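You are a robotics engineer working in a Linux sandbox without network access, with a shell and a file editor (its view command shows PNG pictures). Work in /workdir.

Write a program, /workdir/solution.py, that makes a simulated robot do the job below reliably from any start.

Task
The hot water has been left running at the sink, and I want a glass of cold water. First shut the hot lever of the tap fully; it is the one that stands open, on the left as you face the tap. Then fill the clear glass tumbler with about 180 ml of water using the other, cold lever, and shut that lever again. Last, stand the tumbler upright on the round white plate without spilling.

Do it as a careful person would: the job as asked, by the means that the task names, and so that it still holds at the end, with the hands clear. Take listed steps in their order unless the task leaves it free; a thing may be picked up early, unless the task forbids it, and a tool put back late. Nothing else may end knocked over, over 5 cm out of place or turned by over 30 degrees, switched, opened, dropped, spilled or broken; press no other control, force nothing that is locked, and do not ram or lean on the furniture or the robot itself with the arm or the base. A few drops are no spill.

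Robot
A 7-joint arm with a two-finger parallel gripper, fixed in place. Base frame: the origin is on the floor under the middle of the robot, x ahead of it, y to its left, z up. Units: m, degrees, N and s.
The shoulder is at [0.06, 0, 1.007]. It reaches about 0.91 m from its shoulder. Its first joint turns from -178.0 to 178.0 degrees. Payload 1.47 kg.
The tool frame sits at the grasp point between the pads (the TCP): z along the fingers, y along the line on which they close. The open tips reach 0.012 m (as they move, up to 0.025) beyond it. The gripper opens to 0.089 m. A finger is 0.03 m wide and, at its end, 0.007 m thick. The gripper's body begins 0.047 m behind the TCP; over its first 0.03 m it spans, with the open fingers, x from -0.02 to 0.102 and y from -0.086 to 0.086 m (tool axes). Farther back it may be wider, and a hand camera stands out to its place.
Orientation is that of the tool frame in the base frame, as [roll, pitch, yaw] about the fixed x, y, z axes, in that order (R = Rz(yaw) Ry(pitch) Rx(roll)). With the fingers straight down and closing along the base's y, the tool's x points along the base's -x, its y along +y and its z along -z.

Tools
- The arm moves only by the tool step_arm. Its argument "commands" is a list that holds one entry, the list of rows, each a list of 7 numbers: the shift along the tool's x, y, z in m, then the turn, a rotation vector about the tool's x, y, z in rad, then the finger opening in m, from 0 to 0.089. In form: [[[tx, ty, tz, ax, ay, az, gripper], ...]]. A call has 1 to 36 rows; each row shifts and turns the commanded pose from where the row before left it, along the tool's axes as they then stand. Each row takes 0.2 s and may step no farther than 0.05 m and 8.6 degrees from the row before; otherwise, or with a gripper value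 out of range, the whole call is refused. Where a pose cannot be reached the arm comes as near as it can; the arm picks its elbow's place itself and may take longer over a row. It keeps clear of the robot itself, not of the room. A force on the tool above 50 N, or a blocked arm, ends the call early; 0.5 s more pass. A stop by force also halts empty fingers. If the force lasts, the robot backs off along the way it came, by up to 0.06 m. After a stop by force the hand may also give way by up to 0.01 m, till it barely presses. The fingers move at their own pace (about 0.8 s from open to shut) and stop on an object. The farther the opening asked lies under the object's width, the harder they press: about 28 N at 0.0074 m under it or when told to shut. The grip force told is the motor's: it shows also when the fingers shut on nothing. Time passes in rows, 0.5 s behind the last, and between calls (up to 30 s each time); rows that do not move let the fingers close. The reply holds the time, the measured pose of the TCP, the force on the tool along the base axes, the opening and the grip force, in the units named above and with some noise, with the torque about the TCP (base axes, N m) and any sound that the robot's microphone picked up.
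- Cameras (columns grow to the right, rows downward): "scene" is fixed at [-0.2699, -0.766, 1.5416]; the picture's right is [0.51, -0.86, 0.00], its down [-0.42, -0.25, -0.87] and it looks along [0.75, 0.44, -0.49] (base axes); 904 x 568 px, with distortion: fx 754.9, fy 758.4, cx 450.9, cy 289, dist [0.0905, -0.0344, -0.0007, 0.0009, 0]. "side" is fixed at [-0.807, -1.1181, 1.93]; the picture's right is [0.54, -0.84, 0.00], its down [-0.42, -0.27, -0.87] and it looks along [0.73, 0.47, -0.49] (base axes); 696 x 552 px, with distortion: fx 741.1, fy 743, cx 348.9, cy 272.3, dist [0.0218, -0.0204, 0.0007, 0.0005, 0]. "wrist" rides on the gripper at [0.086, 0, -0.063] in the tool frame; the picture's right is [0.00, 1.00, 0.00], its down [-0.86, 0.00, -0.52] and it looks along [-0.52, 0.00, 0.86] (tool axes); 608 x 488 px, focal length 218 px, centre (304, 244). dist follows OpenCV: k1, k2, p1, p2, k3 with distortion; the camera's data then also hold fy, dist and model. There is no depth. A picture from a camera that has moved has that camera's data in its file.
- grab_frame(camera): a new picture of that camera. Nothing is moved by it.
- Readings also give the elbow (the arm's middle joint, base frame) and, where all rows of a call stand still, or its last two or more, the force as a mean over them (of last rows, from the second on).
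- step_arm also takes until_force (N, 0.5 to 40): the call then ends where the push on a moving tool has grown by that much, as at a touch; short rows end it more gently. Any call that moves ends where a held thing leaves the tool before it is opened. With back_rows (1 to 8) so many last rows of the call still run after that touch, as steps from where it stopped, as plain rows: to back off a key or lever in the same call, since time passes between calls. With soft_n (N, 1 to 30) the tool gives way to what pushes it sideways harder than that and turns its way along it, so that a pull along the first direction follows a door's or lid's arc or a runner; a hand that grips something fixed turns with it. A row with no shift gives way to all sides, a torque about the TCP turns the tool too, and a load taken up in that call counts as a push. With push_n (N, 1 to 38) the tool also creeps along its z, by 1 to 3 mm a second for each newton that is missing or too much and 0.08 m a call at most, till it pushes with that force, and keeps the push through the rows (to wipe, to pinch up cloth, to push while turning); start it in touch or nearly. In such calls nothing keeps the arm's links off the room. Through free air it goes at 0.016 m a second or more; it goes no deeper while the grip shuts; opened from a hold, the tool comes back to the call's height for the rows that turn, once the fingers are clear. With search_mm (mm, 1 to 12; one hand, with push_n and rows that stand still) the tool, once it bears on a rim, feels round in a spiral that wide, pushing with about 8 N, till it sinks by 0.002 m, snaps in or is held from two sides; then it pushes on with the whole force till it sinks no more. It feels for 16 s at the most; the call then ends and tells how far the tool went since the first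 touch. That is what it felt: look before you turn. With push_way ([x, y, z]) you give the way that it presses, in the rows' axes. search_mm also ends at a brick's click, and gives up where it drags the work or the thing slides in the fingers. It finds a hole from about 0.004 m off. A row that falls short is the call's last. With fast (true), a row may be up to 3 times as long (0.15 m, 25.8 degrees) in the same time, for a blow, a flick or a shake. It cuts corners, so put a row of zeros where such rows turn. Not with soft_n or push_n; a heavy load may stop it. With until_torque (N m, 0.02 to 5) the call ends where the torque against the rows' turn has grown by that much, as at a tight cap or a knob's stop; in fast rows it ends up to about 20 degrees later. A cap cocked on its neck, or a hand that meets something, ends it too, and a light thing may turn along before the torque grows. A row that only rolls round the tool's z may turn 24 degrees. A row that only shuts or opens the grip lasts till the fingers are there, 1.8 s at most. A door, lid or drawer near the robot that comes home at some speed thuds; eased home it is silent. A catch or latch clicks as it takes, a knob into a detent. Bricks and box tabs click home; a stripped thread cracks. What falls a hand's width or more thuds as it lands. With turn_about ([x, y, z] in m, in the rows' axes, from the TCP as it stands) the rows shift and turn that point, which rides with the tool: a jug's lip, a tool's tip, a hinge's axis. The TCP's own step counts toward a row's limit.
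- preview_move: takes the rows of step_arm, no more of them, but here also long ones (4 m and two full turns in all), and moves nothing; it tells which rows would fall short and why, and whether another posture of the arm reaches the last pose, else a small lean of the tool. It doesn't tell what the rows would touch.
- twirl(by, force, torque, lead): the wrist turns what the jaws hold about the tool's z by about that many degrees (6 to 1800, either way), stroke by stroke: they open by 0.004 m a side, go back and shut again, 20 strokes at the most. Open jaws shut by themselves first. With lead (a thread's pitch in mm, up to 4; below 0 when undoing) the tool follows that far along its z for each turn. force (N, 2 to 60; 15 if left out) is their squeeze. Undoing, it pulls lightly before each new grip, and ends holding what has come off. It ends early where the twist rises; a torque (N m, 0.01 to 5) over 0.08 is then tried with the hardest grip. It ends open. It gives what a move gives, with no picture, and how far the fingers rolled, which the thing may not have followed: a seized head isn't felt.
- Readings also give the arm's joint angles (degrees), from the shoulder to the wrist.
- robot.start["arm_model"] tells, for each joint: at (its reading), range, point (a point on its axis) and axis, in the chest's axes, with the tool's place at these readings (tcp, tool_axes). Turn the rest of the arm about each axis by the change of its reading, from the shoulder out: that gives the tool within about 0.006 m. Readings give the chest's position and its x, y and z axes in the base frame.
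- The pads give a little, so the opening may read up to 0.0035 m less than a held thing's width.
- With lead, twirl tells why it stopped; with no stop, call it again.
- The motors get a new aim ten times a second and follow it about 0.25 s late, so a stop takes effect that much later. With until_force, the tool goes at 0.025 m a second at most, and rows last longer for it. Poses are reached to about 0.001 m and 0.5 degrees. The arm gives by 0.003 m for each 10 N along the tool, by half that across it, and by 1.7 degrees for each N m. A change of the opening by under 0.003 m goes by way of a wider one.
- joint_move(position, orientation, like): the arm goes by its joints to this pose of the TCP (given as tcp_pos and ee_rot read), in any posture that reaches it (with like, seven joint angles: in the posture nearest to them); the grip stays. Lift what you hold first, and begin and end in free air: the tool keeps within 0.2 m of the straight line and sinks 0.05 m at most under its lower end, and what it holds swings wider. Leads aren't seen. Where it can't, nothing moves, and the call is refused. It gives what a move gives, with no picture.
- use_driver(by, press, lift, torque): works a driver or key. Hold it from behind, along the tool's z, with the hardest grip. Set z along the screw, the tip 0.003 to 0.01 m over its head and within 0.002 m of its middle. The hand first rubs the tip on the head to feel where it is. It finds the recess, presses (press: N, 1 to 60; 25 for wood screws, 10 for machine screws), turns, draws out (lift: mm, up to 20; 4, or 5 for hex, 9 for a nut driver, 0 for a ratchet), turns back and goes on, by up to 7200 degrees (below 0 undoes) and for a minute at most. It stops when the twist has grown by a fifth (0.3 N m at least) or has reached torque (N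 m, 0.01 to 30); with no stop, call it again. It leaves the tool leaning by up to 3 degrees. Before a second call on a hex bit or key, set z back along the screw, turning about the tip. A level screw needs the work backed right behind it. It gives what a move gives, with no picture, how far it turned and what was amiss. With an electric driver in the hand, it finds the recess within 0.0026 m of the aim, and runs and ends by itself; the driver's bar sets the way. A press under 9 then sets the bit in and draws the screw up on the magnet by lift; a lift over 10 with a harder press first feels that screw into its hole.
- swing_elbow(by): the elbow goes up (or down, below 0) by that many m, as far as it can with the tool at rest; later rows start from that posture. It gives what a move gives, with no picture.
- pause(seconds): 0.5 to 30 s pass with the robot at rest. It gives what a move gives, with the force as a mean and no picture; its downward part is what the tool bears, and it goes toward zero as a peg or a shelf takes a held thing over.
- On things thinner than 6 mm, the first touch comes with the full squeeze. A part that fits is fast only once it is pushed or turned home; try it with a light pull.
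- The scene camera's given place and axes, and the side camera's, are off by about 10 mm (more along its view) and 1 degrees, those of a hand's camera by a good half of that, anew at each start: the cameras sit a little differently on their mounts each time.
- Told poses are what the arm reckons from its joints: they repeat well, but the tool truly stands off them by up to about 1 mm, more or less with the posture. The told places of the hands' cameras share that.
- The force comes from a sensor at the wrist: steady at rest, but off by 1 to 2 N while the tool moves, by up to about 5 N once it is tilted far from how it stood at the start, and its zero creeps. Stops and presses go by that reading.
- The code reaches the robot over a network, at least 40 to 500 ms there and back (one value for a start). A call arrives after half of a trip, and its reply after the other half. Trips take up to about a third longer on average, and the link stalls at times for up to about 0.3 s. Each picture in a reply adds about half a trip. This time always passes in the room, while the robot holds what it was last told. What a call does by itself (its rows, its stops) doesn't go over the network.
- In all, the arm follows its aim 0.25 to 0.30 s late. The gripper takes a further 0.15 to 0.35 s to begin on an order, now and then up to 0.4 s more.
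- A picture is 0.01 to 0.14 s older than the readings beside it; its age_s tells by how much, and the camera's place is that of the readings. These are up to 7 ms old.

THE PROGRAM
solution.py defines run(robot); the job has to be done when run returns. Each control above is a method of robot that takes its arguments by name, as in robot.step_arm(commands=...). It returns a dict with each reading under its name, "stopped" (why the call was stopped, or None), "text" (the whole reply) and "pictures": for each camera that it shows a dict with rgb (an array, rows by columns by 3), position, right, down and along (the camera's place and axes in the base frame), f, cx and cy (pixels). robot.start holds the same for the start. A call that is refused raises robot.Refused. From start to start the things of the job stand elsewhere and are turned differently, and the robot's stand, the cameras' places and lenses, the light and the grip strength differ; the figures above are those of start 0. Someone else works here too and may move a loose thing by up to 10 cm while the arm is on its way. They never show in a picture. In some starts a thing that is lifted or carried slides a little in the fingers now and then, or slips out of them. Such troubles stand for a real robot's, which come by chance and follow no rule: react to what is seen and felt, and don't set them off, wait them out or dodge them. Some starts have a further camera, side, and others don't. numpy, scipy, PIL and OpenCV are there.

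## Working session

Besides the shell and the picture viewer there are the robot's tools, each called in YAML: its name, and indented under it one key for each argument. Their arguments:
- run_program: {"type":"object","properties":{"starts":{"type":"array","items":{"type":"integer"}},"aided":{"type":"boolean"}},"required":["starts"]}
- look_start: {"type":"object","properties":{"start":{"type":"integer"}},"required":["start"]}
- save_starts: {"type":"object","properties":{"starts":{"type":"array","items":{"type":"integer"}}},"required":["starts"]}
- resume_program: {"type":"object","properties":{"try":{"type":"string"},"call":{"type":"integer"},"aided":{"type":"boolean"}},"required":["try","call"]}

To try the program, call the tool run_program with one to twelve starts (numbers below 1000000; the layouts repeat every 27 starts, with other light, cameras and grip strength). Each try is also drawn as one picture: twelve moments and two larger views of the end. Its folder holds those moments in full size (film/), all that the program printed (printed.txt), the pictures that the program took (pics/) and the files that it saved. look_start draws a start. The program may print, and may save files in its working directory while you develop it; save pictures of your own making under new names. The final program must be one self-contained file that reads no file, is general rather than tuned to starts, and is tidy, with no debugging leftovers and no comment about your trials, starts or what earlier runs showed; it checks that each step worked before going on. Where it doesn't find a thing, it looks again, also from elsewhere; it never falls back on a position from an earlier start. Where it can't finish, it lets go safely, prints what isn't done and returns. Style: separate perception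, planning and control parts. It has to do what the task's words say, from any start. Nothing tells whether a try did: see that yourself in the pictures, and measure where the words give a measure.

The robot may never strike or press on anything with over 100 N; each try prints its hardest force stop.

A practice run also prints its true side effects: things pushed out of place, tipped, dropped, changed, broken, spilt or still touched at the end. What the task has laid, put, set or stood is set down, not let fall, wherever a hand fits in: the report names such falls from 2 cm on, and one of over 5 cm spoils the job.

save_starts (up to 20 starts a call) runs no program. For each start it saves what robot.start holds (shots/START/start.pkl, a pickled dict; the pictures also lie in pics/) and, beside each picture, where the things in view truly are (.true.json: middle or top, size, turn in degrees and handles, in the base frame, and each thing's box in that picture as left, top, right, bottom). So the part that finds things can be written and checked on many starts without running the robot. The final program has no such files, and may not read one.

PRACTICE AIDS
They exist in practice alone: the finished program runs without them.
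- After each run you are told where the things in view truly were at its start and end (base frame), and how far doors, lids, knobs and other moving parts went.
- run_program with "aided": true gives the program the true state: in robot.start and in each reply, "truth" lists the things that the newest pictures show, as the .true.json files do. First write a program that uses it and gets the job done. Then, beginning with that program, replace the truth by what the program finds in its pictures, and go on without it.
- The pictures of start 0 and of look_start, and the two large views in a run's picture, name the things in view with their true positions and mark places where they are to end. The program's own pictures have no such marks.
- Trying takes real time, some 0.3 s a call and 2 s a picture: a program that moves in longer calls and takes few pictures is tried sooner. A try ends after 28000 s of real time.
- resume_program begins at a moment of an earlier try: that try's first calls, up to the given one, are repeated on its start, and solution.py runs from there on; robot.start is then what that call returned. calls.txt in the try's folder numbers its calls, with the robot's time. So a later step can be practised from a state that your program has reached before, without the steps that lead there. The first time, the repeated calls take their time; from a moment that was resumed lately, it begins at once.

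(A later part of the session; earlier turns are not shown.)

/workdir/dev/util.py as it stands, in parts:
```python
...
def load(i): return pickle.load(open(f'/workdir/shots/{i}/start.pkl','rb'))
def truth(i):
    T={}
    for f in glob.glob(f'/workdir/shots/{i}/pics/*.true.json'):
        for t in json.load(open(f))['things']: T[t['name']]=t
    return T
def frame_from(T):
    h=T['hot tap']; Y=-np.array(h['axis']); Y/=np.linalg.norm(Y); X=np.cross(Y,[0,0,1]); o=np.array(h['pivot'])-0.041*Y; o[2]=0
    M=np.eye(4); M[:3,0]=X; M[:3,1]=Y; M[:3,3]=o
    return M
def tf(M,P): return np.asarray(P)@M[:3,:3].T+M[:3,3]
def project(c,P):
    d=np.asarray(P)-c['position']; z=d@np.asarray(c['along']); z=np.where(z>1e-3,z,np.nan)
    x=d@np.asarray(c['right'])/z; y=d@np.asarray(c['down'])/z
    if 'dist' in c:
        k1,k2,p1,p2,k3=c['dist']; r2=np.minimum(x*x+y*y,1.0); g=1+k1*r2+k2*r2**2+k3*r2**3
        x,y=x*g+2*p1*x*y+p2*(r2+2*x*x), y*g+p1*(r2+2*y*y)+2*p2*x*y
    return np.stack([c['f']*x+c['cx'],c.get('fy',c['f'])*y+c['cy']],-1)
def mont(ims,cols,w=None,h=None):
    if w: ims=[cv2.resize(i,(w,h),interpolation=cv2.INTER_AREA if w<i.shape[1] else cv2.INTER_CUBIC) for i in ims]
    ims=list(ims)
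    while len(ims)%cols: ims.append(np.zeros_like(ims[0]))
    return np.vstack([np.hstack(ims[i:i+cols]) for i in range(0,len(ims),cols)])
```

View /workdir/v/top.png

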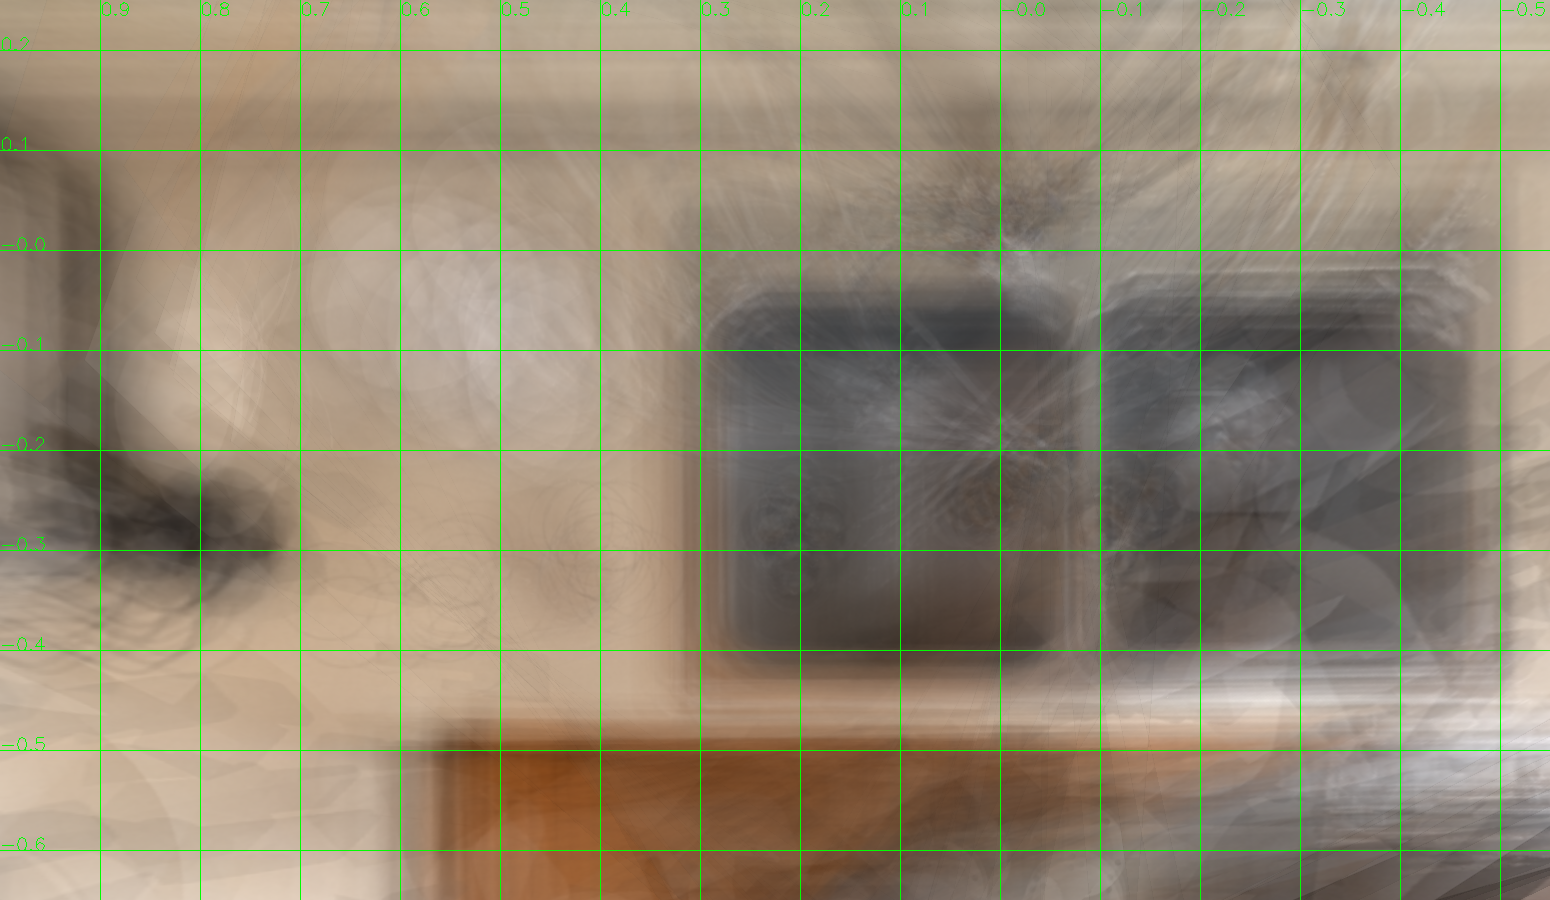

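```bash
cd /workdir; cat > dev/kin.py <<'E'
import numpy as np
from scipy.spatial.transform import Rotation as Rot
def rotv(v): return Rot.from_rotvec(v).as_matrix()
class Kin:
    def __init__(s,start):
        m=start['arm_model']; s.at=np.array(m['at']); s.range=np.array(m['range'])
        c=np.array([0,0,start['chest position'][2]])
        s.pt=np.array(m['point'])+c; s.ax=np.array(m['axis']); s.ax/=np.linalg.norm(s.ax,axis=1)[:,None]
        s.tcp=np.array(m['tcp'])+c; s.R=np.array(m['tool_axes']).T
    def fk(s,q):
        R=np.eye(3); t=np.zeros(3); P=[];A=[]
        for p,a,d in zip(s.pt,s.ax,np.radians(np.array(q)-s.at)):
            P.append(R@p+t); A.append(R@a)
            r=rotv(a*d); t=t+R@(p-r@p); R=R@r
        return R@s.tcp+t,R@s.R,np.array(P),np.array(A)
    def ik(s,p,R,q,n=60):
        q=np.array(q,float)
        for _ in range(n):
            pp,RR,P,A=s.fk(q)
            e=np.r_[p-pp,0.3*Rot.from_matrix(R@RR.T).as_rotvec()]
            if np.linalg.norm(e)<2e-4: break
            J=np.vstack([np.cross(A,pp-P).T,0.3*A.T])
            dq=np.degrees(J.T@np.linalg.solve(J@J.T+1e-4*np.eye(6),e))
            dq*=min(1,20/np.abs(dq).max())
            q=np.clip(q+dq,s.range[:,0],s.range[:,1])
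        return q,np.linalg.norm(e)
def aim(heading,pitch,roll=0):
    h,p=np.radians([heading,pitch])
    z=np.array([np.cos(h)*np.cos(p),np.sin(h)*np.cos(p),-np.sin(p)])
    x=np.array([np.cos(h)*np.sin(p),np.sin(h)*np.sin(p),np.cos(p)])
    return np.stack([x,np.cross(z,x),z],1)@rotv([0,0,np.radians(roll)])
E
cat > /tmp/k.py <<'E'
import sys; sys.path.insert(0,'/workdir/dev')
from util import *; from kin import *
np.set_printoptions(precision=3,suppress=True,linewidth=150)
s=load(1); k=Kin(s); M=frame_from(truth(1))
print(k.fk(np.zeros(7)))
for name,p,h,pt in [('tum',[-.347,.431,.98],40,15),('fill',[-.2,0,1.0],0,12),('hot',[-.05,.072,1.0],-15,25),('cold',[0,-.075,1.04],15,25),('plate',[-.139,.44,.99],33,25),('view',[-.3,.1,1.2],0,40)]:
    P=tf(M,p); R=M[:3,:3]@aim(h,pt)
    for seed in ([0,10,0,60,0,-20,0],[0,10,0,60,160,30,170],[0,10,0,60,-160,30,170],[0,10,0,60,90,30,90],[0,10,0,60,-90,30,-90]):
        q,e=k.ik(P,R,seed); pp,RR,PP,A=k.fk(q); print(name,q.round(),round(e,4),'elbow',PP[3],'wrist',PP[5])
E
python3 /tmp/k.py
```

```text
(array([-0.041,  0.   ,  1.889]), array([[-1.,  0.,  0.],
       [-0., -1.,  0.],
       [ 0.,  0.,  1.]]), array([[ 0.06 ,  0.   ,  1.007],
       [ 0.06 ,  0.   ,  1.007],
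       [ 0.06 ,  0.   ,  1.3  ],
       [ 0.113, -0.   ,  1.3  ],
       [ 0.035,  0.   ,  1.642],
       [ 0.035,  0.   ,  1.642],
       [-0.041, -0.   ,  1.739]]), array([[ 0.,  0.,  1.],
       [-0.,  1.,  0.],
       [ 0.,  0.,  1.],
       [-0.,  1., -0.],
       [ 0.,  0.,  1.],
       [-0.,  1., -0.],
       [ 0.,  0.,  1.]]))
tum [  9.  22.  40. 143.  12. -58. -18.] 0.0 elbow [0.202 0.057 1.262] wrist [0.278 0.243 0.974]
tum [ 20.   2.  23. 132. 175.  29. 175.] 0.057 elbow [0.107 0.039 1.298] wrist [0.326 0.244 1.116]
tum [  20.    2.   22.  132. -174.   29.  175.] 0.0002 elbow [0.107 0.039 1.298] wrist [0.327 0.244 1.117]
tum [  16.    2.   26.  132.  175.   28. -175.] 0.0287 elbow [0.107 0.038 1.298] wrist [0.327 0.244 1.118]
tum [ -8.  33.  61. 142.  17. -61. -34.] 0.0001 elbow [0.244 0.021 1.24 ] wrist [0.267 0.259 0.983]
fill [ -3.  17.  -5. 144. -10. -59.   5.] 0.0 elbow [ 0.194 -0.012  1.273] wrist [ 0.38  -0.048  0.977]
fill [  8.  -1. -13. 134. 170.  31. 175.] 0.0627 elbow [ 0.108 -0.005  1.301] wrist [ 0.411 -0.032  1.125]
fill [  15.   -1.  -20.  133. -175.   30.  175.] 0.0412 elbow [ 0.108 -0.006  1.301] wrist [ 0.412 -0.031  1.127]
fill [ -16.   -1.   11.  134.  170.   31. -173.] 0.0 elbow [ 0.108 -0.004  1.301] wrist [ 0.411 -0.031  1.125]
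fill [  42.   -1.  -47.  133. -175.   30.  175.] 0.0407 elbow [ 0.107 -0.009  1.301] wrist [ 0.412 -0.033  1.127]
hot [ 17.  36.   1.  91.  75. -30. -58.] 0.0 elbow [0.266 0.062 1.213] wrist [0.571 0.156 1.068]
hot [ 42.  47. -54.  71. 175. -17. 175.] 0.2588 elbow [0.263 0.125 1.185] wrist [0.614 0.114 1.182]
hot [   2.   26.    0.   96. -109.   16.  117.] 0.0 elbow [0.235 0.007 1.248] wrist [0.567 0.02  1.135]
hot [ 50.  41. -53. 108.   7. -15.  30.] 0.0 elbow [0.233 0.138 1.206] wrist [0.534 0.059 1.045]
hot [   3.   26.   -1.   95. -109.   16.  117.] 0.0 elbow [0.235 0.009 1.248] wrist [0.568 0.02  1.136]
cold [-16.  68. -37.  20. -95. -52. 121.] 0.017 elbow [ 0.329 -0.108  1.076] wrist [ 0.646 -0.224  1.171]
cold [ -2.  35. -12.  80.  90.  27. 175.] 0.4721 elbow [ 0.269 -0.019  1.219] wrist [ 0.603 -0.099  1.149]
cold [-16.  69. -35.  19. -97. -51. 121.] 0.0167 elbow [ 0.329 -0.108  1.074] wrist [ 0.646 -0.222  1.172]
cold [ -7.  34.  -5.  80.  86.  25. -94.] 0.0 elbow [ 0.267 -0.029  1.219] wrist [ 0.604 -0.1    1.149]
cold [-48.  46.  53.  87.  19.   3. -58.] 0.0 elbow [ 0.247 -0.143  1.189] wrist [ 0.588 -0.116  1.108]
plate [ 18.  35.  22. 102.  23. -23. -31.] 0.0 elbow [0.252 0.085 1.218] wrist [0.466 0.295 1.035]
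plate [ 29.  36.   4.  75. 175.  -4. 175.] 0.0406 elbow [0.245 0.107 1.214] wrist [0.539 0.293 1.163]
plate [  23.   36.    8.   77. -161.   -3.  155.] 0.0002 elbow [0.254 0.091 1.214] wrist [0.552 0.266 1.157]
plate [  46.   35.  -12.   81.  140.    0. -132.] 0.0 elbow [0.215 0.143 1.217] wrist [0.498 0.336 1.141]
plate [ 45.  36. -24. 100. -33. -24.  41.] 0.0001 elbow [0.225 0.134 1.216] wrist [0.517 0.222 1.042]
view [-23. -35.  26. 131.  20.  32.  -7.] 0.0 elbow [-0.051  0.073  1.274] wrist [0.299 0.069 1.301]
view [-37. -11.  40.  91. 175. -48. 175.] 0.0922 elbow [0.069 0.036 1.302] wrist [0.398 0.066 1.42 ]
view [ -61.  -18.   52.   93. -158.  -48.  169.] 0.0 elbow [0.067 0.072 1.296] wrist [0.396 0.045 1.416]
view [-13. -33.  18. 131.   9.  31.   1.] 0.0 elbow [-0.051  0.042  1.28 ] wrist [0.299 0.058 1.3  ]
view [ 14. -31.  -4. 131. -18.  32.  20.] 0.0001 elbow [-0.043 -0.03   1.285] wrist [0.302 0.032 1.304]
```

```bash
cd /workdir; cat > dev/base.py <<'E'
import pickle,time
class Arm:
    def __init__(s,robot):
        s.robot=robot; s.last=robot.start; s.grip=0.089; s.kin=Kin(robot.start); s.log=[]
    def pose(s): return np.array(s.last['tcp_pos']),Rot.from_euler('xyz',s.last['ee_rot'],degrees=True).as_matrix()
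    def note(s,r,tag=''):
        s.last=r; print(tag,r['time_s'],r['tcp_pos'],r['ee_rot'],'F',r['ft_force'],'T',r['ft_torque'],'w',r['gripper_width'],r['grip_force'],'q',r['joint angles'],r['stopped'],list(r.get('pictures',{})))
        return r
    def rows(s,poses,grip):
        p,R=s.pose(); out=[]
        for p2,R2 in poses:
            out.append([*map(float,R.T@(p2-p)),*map(float,Rot.from_matrix(R.T@R2).as_rotvec()),float(grip)]); p,R=p2,R2
        return out
    def go(s,p2,R2=None,grip=None,step=0.035,turn=6,hold=0,tag='go',**kw):
        p,R=s.pose(); R2=R if R2 is None else R2
        if grip is not None: s.grip=grip
        v=Rot.from_matrix(R.T@R2).as_rotvec()
        n=int(max(1,np.ceil(np.linalg.norm(p2-p)/step),np.ceil(np.degrees(np.linalg.norm(v))/turn)))
        poses=[(p+(p2-p)*t,R@rotv(v*t)) for t in np.arange(1,n+1)/n]+[(p2,R2)]*hold
        rows=s.rows(poses,s.grip)
        for i in range(0,len(rows),36): r=s.note(s.robot.step_arm(commands=[rows[i:i+36]],**kw),tag)
        return r
    def jump(s,p,R,seed):
        q,e=s.kin.ik(p,R,seed)
        return s.note(s.robot.joint_move(position=list(map(float,p)),orientation=list(map(float,Rot.from_matrix(R).as_euler('xyz',degrees=True))),like=list(map(float,q))),'jump')
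    def look(s,cam,tag=''):
        r=s.robot.grab_frame(camera=cam); s.log.append((tag,cam,r)); pickle.dump(s.log,open('log.pkl','wb')); return r
def frame_from(things):
    h=[t for t in things if t['name']=='hot tap'][0]; Y=-np.array(h['axis']); Y/=np.linalg.norm(Y); X=np.cross(Y,[0,0,1]); o=np.array(h['pivot'])-0.041*Y; o[2]=0
    M=np.eye(4); M[:3,0]=X; M[:3,1]=Y; M[:3,3]=o
    return M
def tf(M,P): return np.asarray(P)@M[:3,:3].T+M[:3,3]
E
cat > dev/e1.py <<'E'
def run(robot):
    a=Arm(robot); print(robot.start['truth'])
    t=robot.start['truth']; t=t['things'] if isinstance(t,dict) else t
    M=frame_from(t); W=lambda *p: tf(M,p); A=lambda *k: M[:3,:3]@aim(*k)
    a.jump(W(-.42,.2,1.25),A(0,50),[0,-30,0,110,0,50,0]); print(a.last['text'])
    r=a.look('wrist'); print(r.keys(), r['text'])
    for p,o in [((-.42,.2,1.2),(0,30)),((-.38,.0,1.15),(0,25)),((-.36,-.2,1.12),(25,25)),((-.36,.2,1.12),(-25,20)),((-.2,.17,1.07),(-25,20)),((-.42,.35,1.15),(35,35))]:
        a.go(W(*p),A(*o)); a.look('wrist')
    print(a.last['text'])
    for s in [0.5,0.5,0.5,1,1,1,2,2,2,5,5,10,10,30,30]:
        a.note(robot.pause(seconds=s),f'pause{s}')
    print(a.last['text'])
    a.look('scene'); a.look('side')
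E
cat dev/kin.py dev/base.py dev/e1.py > solution.py
```

```text
(no output)
```

run_program:
  starts: [1]
  aided: true

```text
start 1: the program ran to its end; ended at 143 s after 31 calls; force stops 0; side effects: none; picture: runs/003_start1/film.png
truly, at the start (base frame, m): hot tap middle [0.819, 0.023, 0.977], turned to 60.0 degrees (shut 0.0, open 85.0); tumbler middle [0.49, 0.39, 0.96], turned 0.0 degrees; plate top [0.698, 0.399, 0.92], turned -140.0 degrees
truly, at the end (base frame, m): hot tap middle [0.819, 0.023, 0.977], turned to 60.0 degrees (shut 0.0, open 85.0); tumbler middle [0.49, 0.39, 0.96], turned 0.0 degrees; plate top [0.698, 0.399, 0.92], turned -140.0 degrees; side plate middle [0.698, 0.399, 0.924], turned -140.0 degrees
truly, parts that move: hot tap turns from 0 (shut) to 85 (open) degrees: 60 at the start, 60 to 60 on the way, 60 at the end; twin lever tap spout turns from 0 (shut) to 60 (open) degrees: 0 at the start, 0 to 0 on the way, 0 at the end; cold tap turns from 0 (shut) to 85 (open) degrees: 0 at the start, 0 to 0 on the way, 0 at the end
.0888 0.1 q [43.6, -34.0, -3.0, 143.9, -22.3, 16.4, 23.7] None []
pause1 33.1 [0.4176, 0.3086, 1.1504] [179.8, -54.9, 35.0] F [-0.3, 0.1, 0.0] T [-0.02, -0.02, -0.03] w 0.0888 0.0 q [43.6, -34.0, -3.0, 143.9, -22.3, 16.4, 23.7] None []
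pause1 35.1 [0.4176, 0.3086, 1.1504] [179.8, -54.9, 35.0] F [-0.5, 0.1, 0.1] T [-0.01, -0.03, -0.03] w 0.0888 0.0 q [43.6, -34.0, -3.0, 143.9, -22.3, 16.4, 23.7] None []
pause1 37.0 [0.4176, 0.3086, 1.1505] [179.8, -54.9, 35.0] F [-0.3, 0.4, 0.3] T [-0.06, 0.01, -0.05] w 0.0888 0.0 q [43.6, -34.0, -3.0, 143.9, -22.3, 16.4, 23.7] None []
pause2 40.0 [0.4176, 0.3086, 1.1504] [179.8, -54.9, 35.0] F [-0.2, 0.3, 0.2] T [-0.04, 0.0, -0.04] w 0.0888 0.0 q [43.6, -34.0, -3.0, 143.9, -22.3, 16.4, 23.7] None []
pause2 42.9 [0.4176, 0.3086, 1.1504] [179.8, -54.9, 35.0] F [-0.2, 0.1, 0.2] T [-0.02, 0.0, -0.02] w 0.0888 0.1 q [43.6, -34.0, -3.0, 143.9, -22.3, 16.4, 23.7] None []
pause2 45.9 [0.4176, 0.3086, 1.1505] [179.8, -54.9, 35.0] F [0.0, 0.1, 0.1] T [-0.01, 0.02, -0.01] w 0.0888 0.0 q [43.6, -34.0, -3.0, 143.9, -22.3, 16.4, 23.7] None []
pause5 51.8 [0.4176, 0.3086, 1.1504] [179.8, -54.9, 35.0] F [0.1, 0.0, -0.1] T [0.01, 0.0, 0.01] w 0.0888 0.0 q [43.6, -34.0, -3.0, 143.9, -22.3, 16.4, 23.7] None []
pause5 57.8 [0.4176, 0.3086, 1.1504] [179.8, -54.9, 35.0] F [-0.2, 0.2, -0.1] T [-0.01, -0.03, -0.03] w 0.0888 0.0 q [43.6, -34.0, -3.0, 143.9, -22.3, 16.4, 23.7] None []
pause10 68.8 [0.4176, 0.3086, 1.1504] [179.8, -54.9, 35.0] F [-0.1, 0.0, 0.1] T [-0.01, 0.0, 0.01] w 0.0888 0.1 q [43.6, -34.0, -3.0, 143.9, -22.3, 16.4, 23.7] None []
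pause10 79.8 [0.4176, 0.3086, 1.1505] [179.8, -54.9, 35.0] F [0.0, 0.1, -0.1] T [-0.01, -0.01, 0.0] w 0.0888 0.1 q [43.6, -34.0, -3.0, 143.9, -22.3, 16.4, 23.7] None []
pause30 110.7 [0.4176, 0.3086, 1.1504] [179.8, -54.9, 35.0] F [-0.2, 0.2, -0.1] T [-0.02, -0.03, -0.03] w 0.0888 0.0 q [43.6, -34.0, -3.0, 143.9, -22.3, 16.4, 23.7] None []
pause30 141.7 [0.4176, 0.3086, 1.1504] [179.8, -54.9, 35.0] F [-0.1, 0.1, 0.3] T [-0.04, 0.02, -0.01] w 0.0888 0.1 q [43.6, -34.0, -3.0, 143.9, -22.3, 16.4, 23.7] None []
time_s: 141.7
tcp_pos: [0.4176, 0.3086, 1.1504]
ee_rot: [179.8, -54.9, 35.0]
ft_force: [-0.1, 0.1, 0.3]
mean force: [-0.09, 0.13, 0.15]
ft_torque: [-0.04, 0.02, -0.01]
gripper_width: 0.0888
grip_force: 0.1
joint angles: [43.6, -34.0, -3.0, 143.9, -22.3, 16.4, 23.7]
elbow: [-0.025, -0.085, 1.2792]
chest position: [0.0001, -0.0002, 1.007]
chest axes: [[1.0, 0.0, 0.0], [0.0, 1.0, 0.0], [0.0, 0.0, 1.0]]
```

```bash
cd /workdir; ls runs/003_start1 runs/003_start1/pics; cat runs/003_start1/calls.txt | head -20; head -62 runs/003_start1/printed.txt | cut -c1-260
```

```text
runs/003_start1:
calls.txt
film
film.png
log.pkl
pics
printed.txt
solution.py

runs/003_start1/pics:
000_scene.json
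000_scene.png
000_side.json
000_side.png
000_wrist.json
000_wrist.png
002_wrist.json
002_wrist.png
005_wrist.json
005_wrist.png
007_wrist.json
007_wrist.png
010_wrist.json
010_wrist.png
013_wrist.json
013_wrist.png
015_wrist.json
015_wrist.png
018_wrist.json
018_wrist.png
043_scene.json
043_scene.png
044_side.json
044_side.png
1 3.7 s joint_move
2 4.2 s grab_frame
3 6.3 s step_arm
4 6.7 s grab_frame
5 9.2 s step_arm
6 9.7 s grab_frame
7 12.9 s step_arm
8 13.3 s grab_frame
9 18.4 s step_arm
10 18.9 s grab_frame
11 22.0 s step_arm
12 22.4 s grab_frame
13 25.9 s step_arm
14 26.3 s grab_frame
15 28.1 s pause
16 29.6 s pause
17 31.1 s pause
18 33.1 s pause
19 35.1 s pause
20 37.0 s pause
[{'name': 'hot tap', 'centre': [0.819, 0.023, 0.977], 'handles': [[0.781, 0.031, 0.999]], 'moves': 'turns', 'axis': [0.0, -1.0, 0.0], 'pivot': [0.837, 0.0, 0.966], 'now': 60.0, 'shut_open': [0.0, 85.0]}, {'name': 'tumbler', 'centre': [0.49, 0.39, 0.96], 'size'
jump 3.7 [0.4172, 0.1585, 1.2496] [179.9, -40.0, 0.2] F [-0.3, 0.3, 0.1] T [-0.05, -0.03, -0.04] w 0.0888 0.1 q [2.2, -41.5, 18.8, 119.7, -0.8, 62.1, 20.7] None []
time_s: 3.7
tcp_pos: [0.4172, 0.1585, 1.2496]
ee_rot: [179.9, -40.0, 0.2]
ft_force: [-0.3, 0.3, 0.1]
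ft_torque: [-0.05, -0.03, -0.04]
gripper_width: 0.0888
grip_force: 0.1
joint angles: [2.2, -41.5, 18.8, 119.7, -0.8, 62.1, 20.7]
elbow: [-0.0972, 0.0111, 1.2589]
chest position: [0.0001, -0.0002, 1.007]
chest axes: [[1.0, 0.0, 0.0], [0.0, 1.0, 0.0], [0.0, 0.0, 1.0]]
dict_keys(['stopped', 'text', 'taken', 'truth', 'pictures']) taken
go 6.3 [0.4169, 0.1589, 1.2002] [179.7, -59.9, 0.0] F [0.2, 0.2, 0.0] T [-0.04, 0.0, -0.04] w 0.0888 0.2 q [0.8, -57.0, 23.9, 147.0, -4.1, 30.7, 27.8] None []
go 9.2 [0.4576, -0.0403, 1.1492] [-179.3, -65.0, -0.6] F [-0.1, 0.2, 0.6] T [-0.03, 0.05, -0.03] w 0.0888 0.1 q [4.0, -54.5, -12.5, 162.3, -9.8, 6.8, -0.5] None []
go 12.9 [0.4777, -0.2402, 1.1203] [179.5, -65.1, 25.7] F [-0.3, 0.1, -0.3] T [0.0, -0.07, -0.02] w 0.0888 0.1 q [40.6, -66.9, -67.5, 131.9, -12.8, 36.7, -51.9] None []
go 18.4 [0.4778, 0.1573, 1.1203] [179.4, -69.8, -24.6] F [0.1, 0.2, 0.3] T [-0.03, 0.02, -0.06] w 0.0888 0.2 q [-22.6, -49.0, 50.1, 144.5, -38.0, 29.1, 83.8] None []
go 22.0 [0.6365, 0.1308, 1.0706] [-179.2, -70.1, -25.8] F [-0.1, 0.1, 0.2] T [-0.03, 0.0, -0.04] w 0.0888 0.0 q [-73.0, -41.4, 80.2, 126.4, -49.2, 9.4, 97.2] None []
go 25.9 [0.4176, 0.3084, 1.15] [179.8, -54.8, 35.0] F [0.3, -0.3, 0.4] T [-0.01, 0.06, 0.05] w 0.0888 0.0 q [43.6, -34.0, -2.9, 143.9, -22.4, 16.5, 23.7] None []
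time_s: 25.9
tcp_pos: [0.4176, 0.3084, 1.15]
ee_rot: [179.8, -54.8, 35.0]
ft_force: [0.3, -0.3, 0.4]
ft_torque: [-0.01, 0.06, 0.05]
gripper_width: 0.0888
grip_force: 0.0
joint angles: [43.6, -34.0, -2.9, 143.9, -22.4, 16.5, 23.7]
elbow: [-0.025, -0.085, 1.2792]
joints allow a turn about the tool's z of: [200.0, -230.0]
chest position: [0.0001, -0.0002, 1.007]
chest axes: [[1.0, 0.0, 0.0], [0.0, 1.0, 0.0], [0.0, 0.0, 1.0]]
pause0.5 28.1 [0.4176, 0.3086, 1.1504] [179.8, -54.9, 35.0] F [-0.2, 0.5, 0.4] T [-0.07, 0.01, -0.06] w 0.0888 0.0 q [43.6, -34.0, -3.0, 143.9, -22.3, 16.4, 23.7] None []
pause0.5 29.6 [0.4176, 0.3086, 1.1504] [179.8, -54.9, 35.0] F [-0.2, 0.4, 0.3] T [-0.07, 0.01, -0.06] w 0.0888 0.0 q [43.6, -34.0, -3.0, 143.9, -22.3, 16.4, 23.7] None []
pause0.5 31.1 [0.4176, 0.3086, 1.1504] [179.8, -54.9, 35.0] F [-0.2, 0.2, 0.1] T [-0.03, -0.01, -0.03] w 0.0888 0.1 q [43.6, -34.0, -3.0, 143.9, -22.3, 16.4, 23.7] None []
pause1 33.1 [0.4176, 0.3086, 1.1504] [179.8, -54.9, 35.0] F [-0.3, 0.1, 0.0] T [-0.02, -0.02, -0.03] w 0.0888 0.0 q [43.6, -34.0, -3.0, 143.9, -22.3, 16.4, 23.7] None []
pause1 35.1 [0.4176, 0.3086, 1.1504] [179.8, -54.9, 35.0] F [-0.5, 0.1, 0.1] T [-0.01, -0.03, -0.03] w 0.0888 0.0 q [43.6, -34.0, -3.0, 143.9, -22.3, 16.4, 23.7] None []
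pause1 37.0 [0.4176, 0.3086, 1.1505] [179.8, -54.9, 35.0] F [-0.3, 0.4, 0.3] T [-0.06, 0.01, -0.05] w 0.0888 0.0 q [43.6, -34.0, -3.0, 143.9, -22.3, 16.4, 23.7] None []
pause2 40.0 [0.4176, 0.3086, 1.1504] [179.8, -54.9, 35.0] F [-0.2, 0.3, 0.2] T [-0.04, 0.0, -0.04] w 0.0888 0.0 q [43.6, -34.0, -3.0, 143.9, -22.3, 16.4, 23.7] None []
pause2 42.9 [0.4176, 0.3086, 1.1504] [179.8, -54.9, 35.0] F [-0.2, 0.1, 0.2] T [-0.02, 0.0, -0.02] w 0.0888 0.1 q [43.6, -34.0, -3.0, 143.9, -22.3, 16.4, 23.7] None []
pause2 45.9 [0.4176, 0.3086, 1.1505] [179.8, -54.9, 35.0] F [0.0, 0.1, 0.1] T [-0.01, 0.02, -0.01] w 0.0888 0.0 q [43.6, -34.0, -3.0, 143.9, -22.3, 16.4, 23.7] None []
pause5 51.8 [0.4176, 0.3086, 1.1504] [179.8, -54.9, 35.0] F [0.1, 0.0, -0.1] T [0.01, 0.0, 0.01] w 0.0888 0.0 q [43.6, -34.0, -3.0, 143.9, -22.3, 16.4, 23.7] None []
pause5 57.8 [0.4176, 0.3086, 1.1504] [179.8, -54.9, 35.0] F [-0.2, 0.2, -0.1] T [-0.01, -0.03, -0.03] w 0.0888 0.0 q [43.6, -34.0, -3.0, 143.9, -22.3, 16.4, 23.7] None []
pause10 68.8 [0.4176, 0.3086, 1.1504] [179.8, -54.9, 35.0] F [-0.1, 0.0, 0.1] T [-0.01, 0.0, 0.01] w 0.0888 0.1 q [43.6, -34.0, -3.0, 143.9, -22.3, 16.4, 23.7] None []
pause10 79.8 [0.4176, 0.3086, 1.1505] [179.8, -54.9, 35.0] F [0.0, 0.1, -0.1] T [-0.01, -0.01, 0.0] w 0.0888 0.1 q [43.6, -34.0, -3.0, 143.9, -22.3, 16.4, 23.7] None []
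pause30 110.7 [0.4176, 0.3086, 1.1504] [179.8, -54.9, 35.0] F [-0.2, 0.2, -0.1] T [-0.02, -0.03, -0.03] w 0.0888 0.0 q [43.6, -34.0, -3.0, 143.9, -22.3, 16.4, 23.7] None []
pause30 141.7 [0.4176, 0.3086, 1.1504] [179.8, -54.9, 35.0] F [-0.1, 0.1, 0.3] T [-0.04, 0.02, -0.01] w 0.0888 0.1 q [43.6, -34.0, -3.0, 143.9, -22.3, 16.4, 23.7] None []
time_s: 141.7
tcp_pos: [0.4176, 0.3086, 1.1504]
ee_rot: [179.8, -54.9, 35.0]
ft_force: [-0.1, 0.1, 0.3]
mean force: [-0.09, 0.13, 0.15]
ft_torque: [-0.04, 0.02, -0.01]
gripper_width: 0.0888
grip_force: 0.1
joint angles: [43.6, -34.0, -3.0, 143.9, -22.3, 16.4, 23.7]
elbow: [-0.025, -0.085, 1.2792]
chest position: [0.0001, -0.0002, 1.007]
chest axes: [[1.0, 0.0, 0.0], [0.0, 1.0, 0.0], [0.0, 0.0, 1.0]]
```

```bash
cd /workdir; cat > dev/pm.py <<'E'
import sys,glob; sys.path.insert(0,'/workdir/dev')
from util import *
d=sys.argv[1]; cam=sys.argv[2]; cols=int(sys.argv[3]); sc=float(sys.argv[4]); sl=eval('slice('+sys.argv[5]+')') if len(sys.argv)>5 else slice(None)
fs=sorted(glob.glob(f'/workdir/runs/{d}*/pics/*_{cam}.png'))[sl]
ims=[]
for f in fs:
    im=cv2.imread(f); cv2.putText(im,f.split('/')[-1][:3],(5,25),0,0.8,(0,255,0),2); ims.append(im)
cv2.imwrite('/workdir/v/p.png',mont(ims,cols,int(ims[0].shape[1]*sc),int(ims[0].shape[0]*sc)))
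E
python3 dev/pm.py 003 wrist 3 1 1,7
```

```text
(no output)
```

View /workdir/v/p.png

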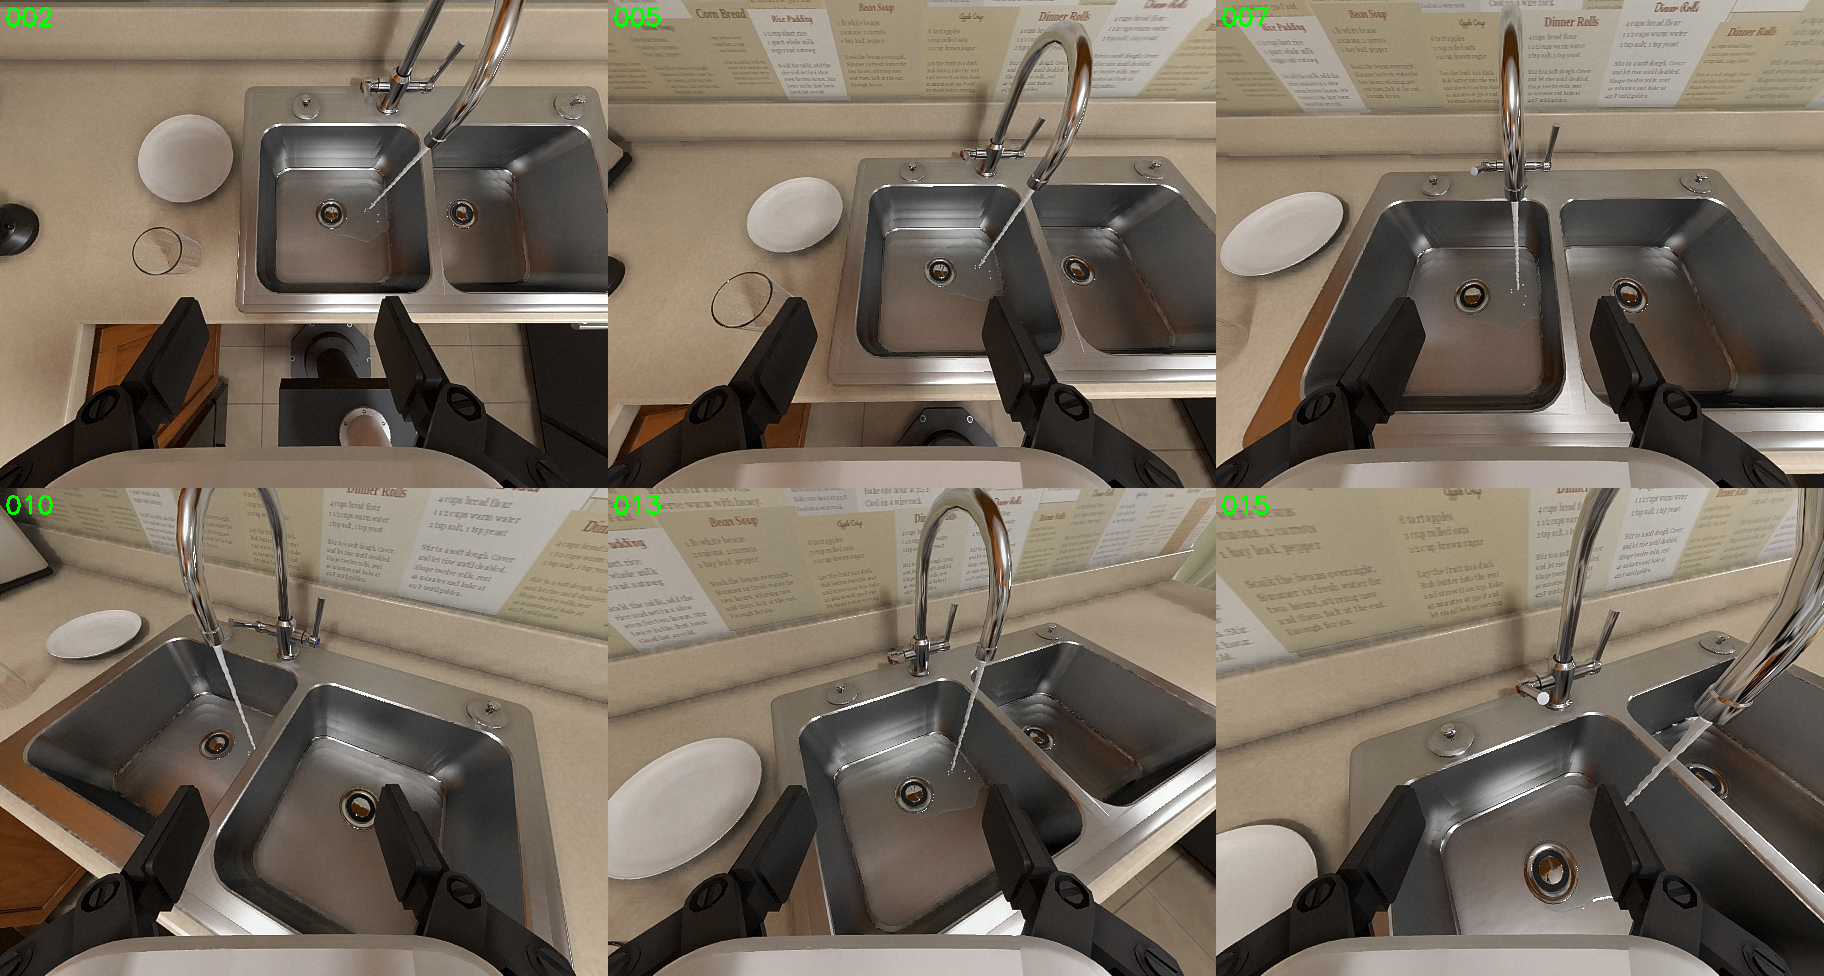

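```bash
cd /workdir; cat > dev/ba.py <<'E'
import sys; sys.path.insert(0,'/workdir/dev')
from util import *
from scipy.optimize import least_squares
def corrected(c,x):
    A=np.stack([c['right'],c['down'],c['along']],1).astype(float)
    u,_,vt=np.linalg.svd(A); A=u@vt
    B=A@Rot.from_rotvec(x[3:6]).as_matrix()
    d=dict(c); d.update(position=c['position']+A@x[:3],right=B[:,0],down=B[:,1],along=B[:,2]); return d
def rays(c,uv):
    uv=np.asarray(uv,float); d=((uv[...,0:1]-c['cx'])/c['f'])*c['right']+((uv[...,1:2]-c['cy'])/c['f'])*c['down']+c['along']
    return d/np.linalg.norm(d,axis=-1,keepdims=True)
def tri(cs,uvs):
    A=np.zeros((3,3)); b=np.zeros(3)
    for c,uv in zip(cs,uvs):
        d=rays(c,uv); P=np.eye(3)-np.outer(d,d); A+=P; b+=P@c['position']
    p=np.linalg.solve(A,b)
    return p,[np.round(project(c,p)-uv,1) for c,uv in zip(cs,uvs)]
def calib(cs):
    sift=cv2.SIFT_create(contrastThreshold=0.02); F=[]
    for c in cs:
        g=cv2.cvtColor(c['rgb'],cv2.COLOR_RGB2GRAY); m=np.zeros_like(g); m[:285]=255
        k,d=sift.detectAndCompute(g,m); F.append((np.array([a.pt for a in k])-0.25,d))
    pairs=[]
    for i in range(len(cs)):
        for j in range(i):
            ms=cv2.BFMatcher().knnMatch(F[i][1],F[j][1],k=2); ms=[a for a,b in ms if a.distance<0.75*b.distance]
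            if ms: pairs.append((i,j,F[i][0][[a.queryIdx for a in ms]],F[j][0][[a.trainIdx for a in ms]]))
    def res(x,prior=True):
        C=[corrected(c,x) for c in cs]; out=[]
        for i,j,a,b in pairs:
            ra,rb=rays(C[i],a+x[6:8]),rays(C[j],b+x[6:8]); t=C[i]['position']-C[j]['position']; t/=np.linalg.norm(t)
            na,nb=np.cross(t,ra),np.cross(t,rb)
            out.append(218*np.sum(na*rb,1)/np.sqrt((na**2).sum(1)+(nb**2).sum(1)))
        return np.r_[np.concatenate(out),x[:3]/0.005*0.3,x[3:6]/0.01*0.3,x[6:8]*100]
    x=np.zeros(8)
    for sc in (3,1,0.4): x=least_squares(res,x,loss='cauchy',f_scale=sc,x_scale=0.01).x
    r=res(x); print('matches',len(r),'inl',(abs(r)<0.7).sum(),'med',np.median(abs(r)),'x',(x[:3]*1000).round(1),np.degrees(x[3:6]).round(2))
    return x
if __name__=='__main__':
    L=pickle.load(open(sys.argv[1],'rb')); cs=[r['pictures']['wrist'] for t,c,r in L if c=='wrist']
    print(cs[0].keys())
    x=calib(cs); calib(cs[:4]); calib(cs[2:])
    pickle.dump([corrected(c,x) for c in cs],open('/tmp/cs.pkl','wb'))
E
python3 dev/ba.py runs/003_start1/log.pkl
cat > /tmp/top2.py <<'E'
import sys; sys.path.insert(0,'/workdir/dev')
from ba import *
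cs=pickle.load(open('/tmp/cs.pkl','rb')); M=frame_from(truth(1))
xs=np.arange(0.15,-0.55,-0.001); ys=np.arange(0.6,-0.55,-0.001)
ims=[]
for c in [cs[0],cs[1],cs[2],cs[3]]:
    G=np.stack([*np.meshgrid(xs,ys,indexing='ij'),np.full((len(xs),len(ys)),0.916)],-1)
    uv=project(c,tf(M,G)).astype(np.float32); im=cv2.remap(c['rgb'],uv[...,0],uv[...,1],cv2.INTER_CUBIC)[:,:,::-1].copy()
    for x in np.arange(-0.5,0.15,0.1): r=round((0.15-x)*1000); cv2.line(im,(0,r),(1550,r),(0,255,0),1); cv2.putText(im,f'{x:.1f}',(0,r),0,.6,(0,255,0))
    for y in np.arange(-0.5,.6,0.1): r=round((.6-y)*1000); cv2.line(im,(r,0),(r,900),(0,255,0),1); cv2.putText(im,f'{y:.1f}',(r,15),0,.6,(0,255,0))
    ims.append(im)
cv2.imwrite('v/top.png',mont([ims[0],ims[2]],1))
E
python3 /tmp/top2.py
```

```text
dict_keys(['position', 'right', 'down', 'along', 'f', 'cx', 'cy', 'age_s', 'rgb'])
matches 965 inl 511 med 0.548298278296311 x [ 5.3 -2.  -7.7] [0.19 0.11 0.39]
matches 321 inl 184 med 0.3900562535365326 x [ 7.9 -3.4 -8.7] [0.12 0.02 0.28]
matches 500 inl 269 med 0.3094275585724493 x [  5.8  -2.3 -19.7] [ 0.14 -0.23  0.35]
```

View /workdir/v/top.png

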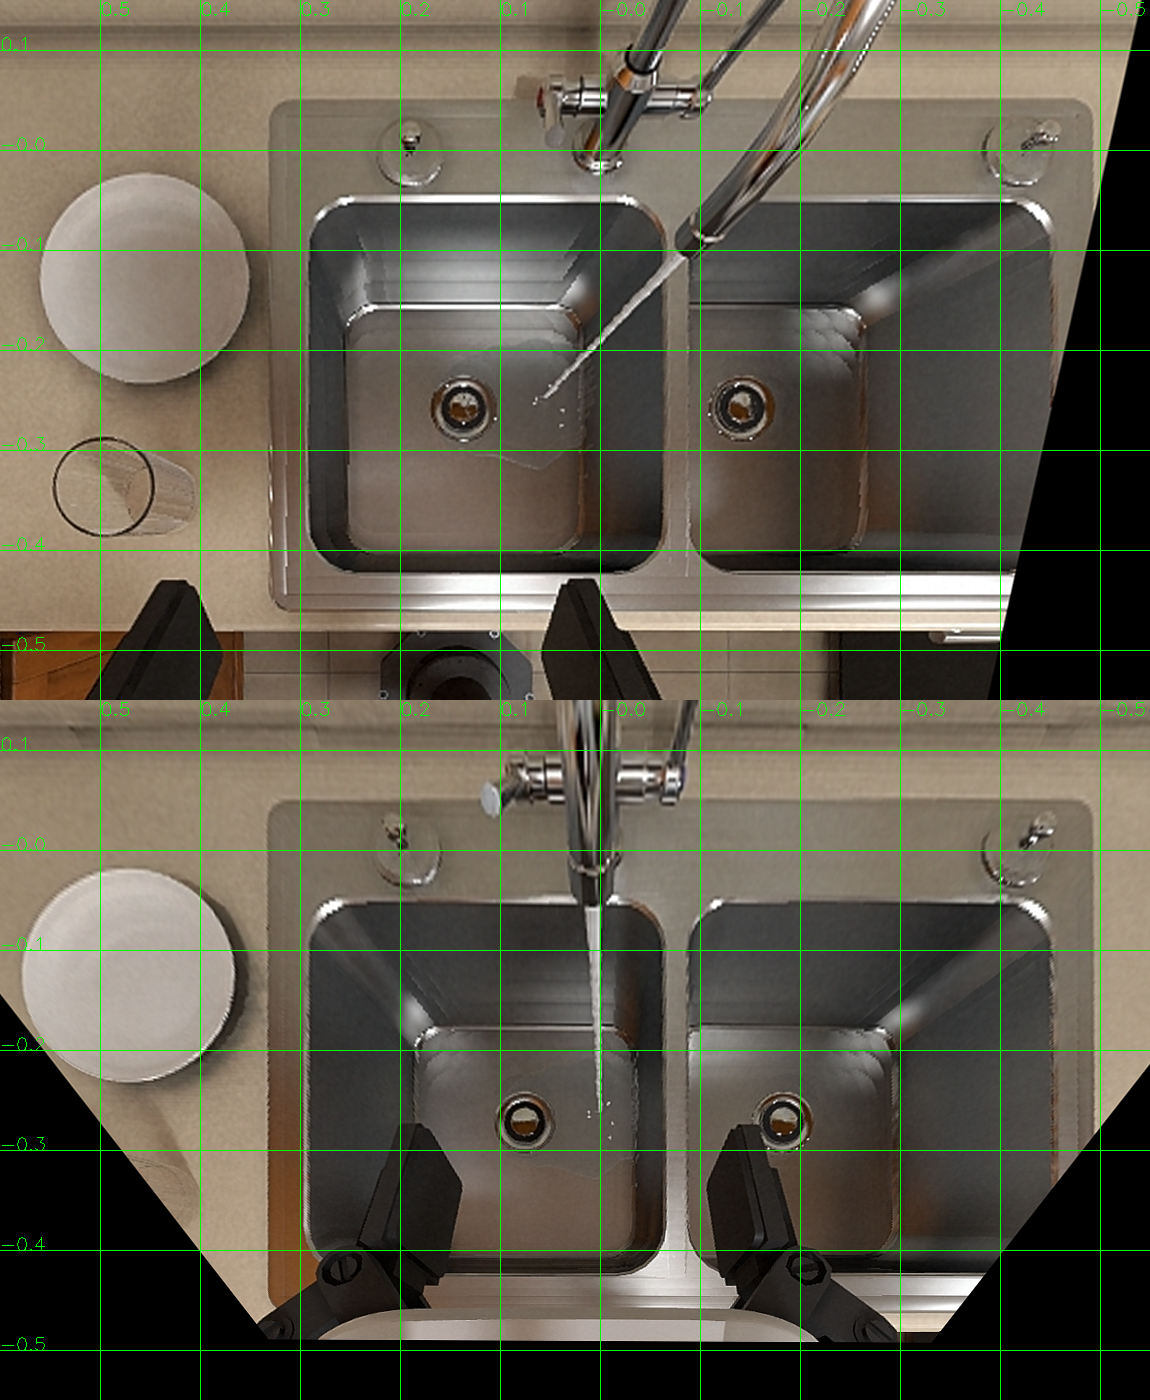

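```bash
cd /workdir; cat > /tmp/tap.py <<'E'
import sys; sys.path.insert(0,'/workdir/dev')
from ba import *
cs=pickle.load(open('/tmp/cs.pkl','rb')); M=frame_from(truth(1))
def rod(side,th,r): 
    th=np.radians(th); r=np.asarray(r); return np.stack([-r*np.sin(th),side*(0.072+(r-0.066)*0.2),0.966+r*np.cos(th)],-1)
t=np.linspace(0,np.pi,20)
sp=np.vstack([[[0,0,.916],[0,0,1.006]],np.stack([-.095+.095*np.cos(t),0*t,1.125+.095*np.sin(t)],1),[[-.19,0,1.09],[-.19,0,.75]]])
ims=[]
for c in cs[:6]:
    u0=project(c,tf(M,[-.04,0,1.03])); d=np.linalg.norm(c['position']-tf(M,[0,0,1])); S=6 if d>0.35 else 4
    A=np.array([[S,0,300-S*u0[0]],[0,S,330-S*u0[1]]]); im=cv2.warpAffine(c['rgb'][:,:,::-1],A,(600,600),flags=cv2.INTER_CUBIC)
    def dr(P,col,dots=True):
        uv=(project(c,tf(M,P))*S+A[:,2]).round().astype(np.int32); cv2.polylines(im,[uv],False,col,1)
        if dots:
            for u in uv: cv2.circle(im,tuple(u),2,col,-1)
    dr(rod(1,60,[0,.066,.09]),(0,0,255)); dr(rod(-1,0,[0,.066,.09]),(0,255,0)); dr(sp,(0,255,255)); dr(np.array([[0,.07,.966],[0,-.07,.966]]),(255,0,0))
    ims.append(im)
cv2.imwrite('v/p.png',mont(ims,3))
E
python3 /tmp/tap.py
```

```text
(no output)
```

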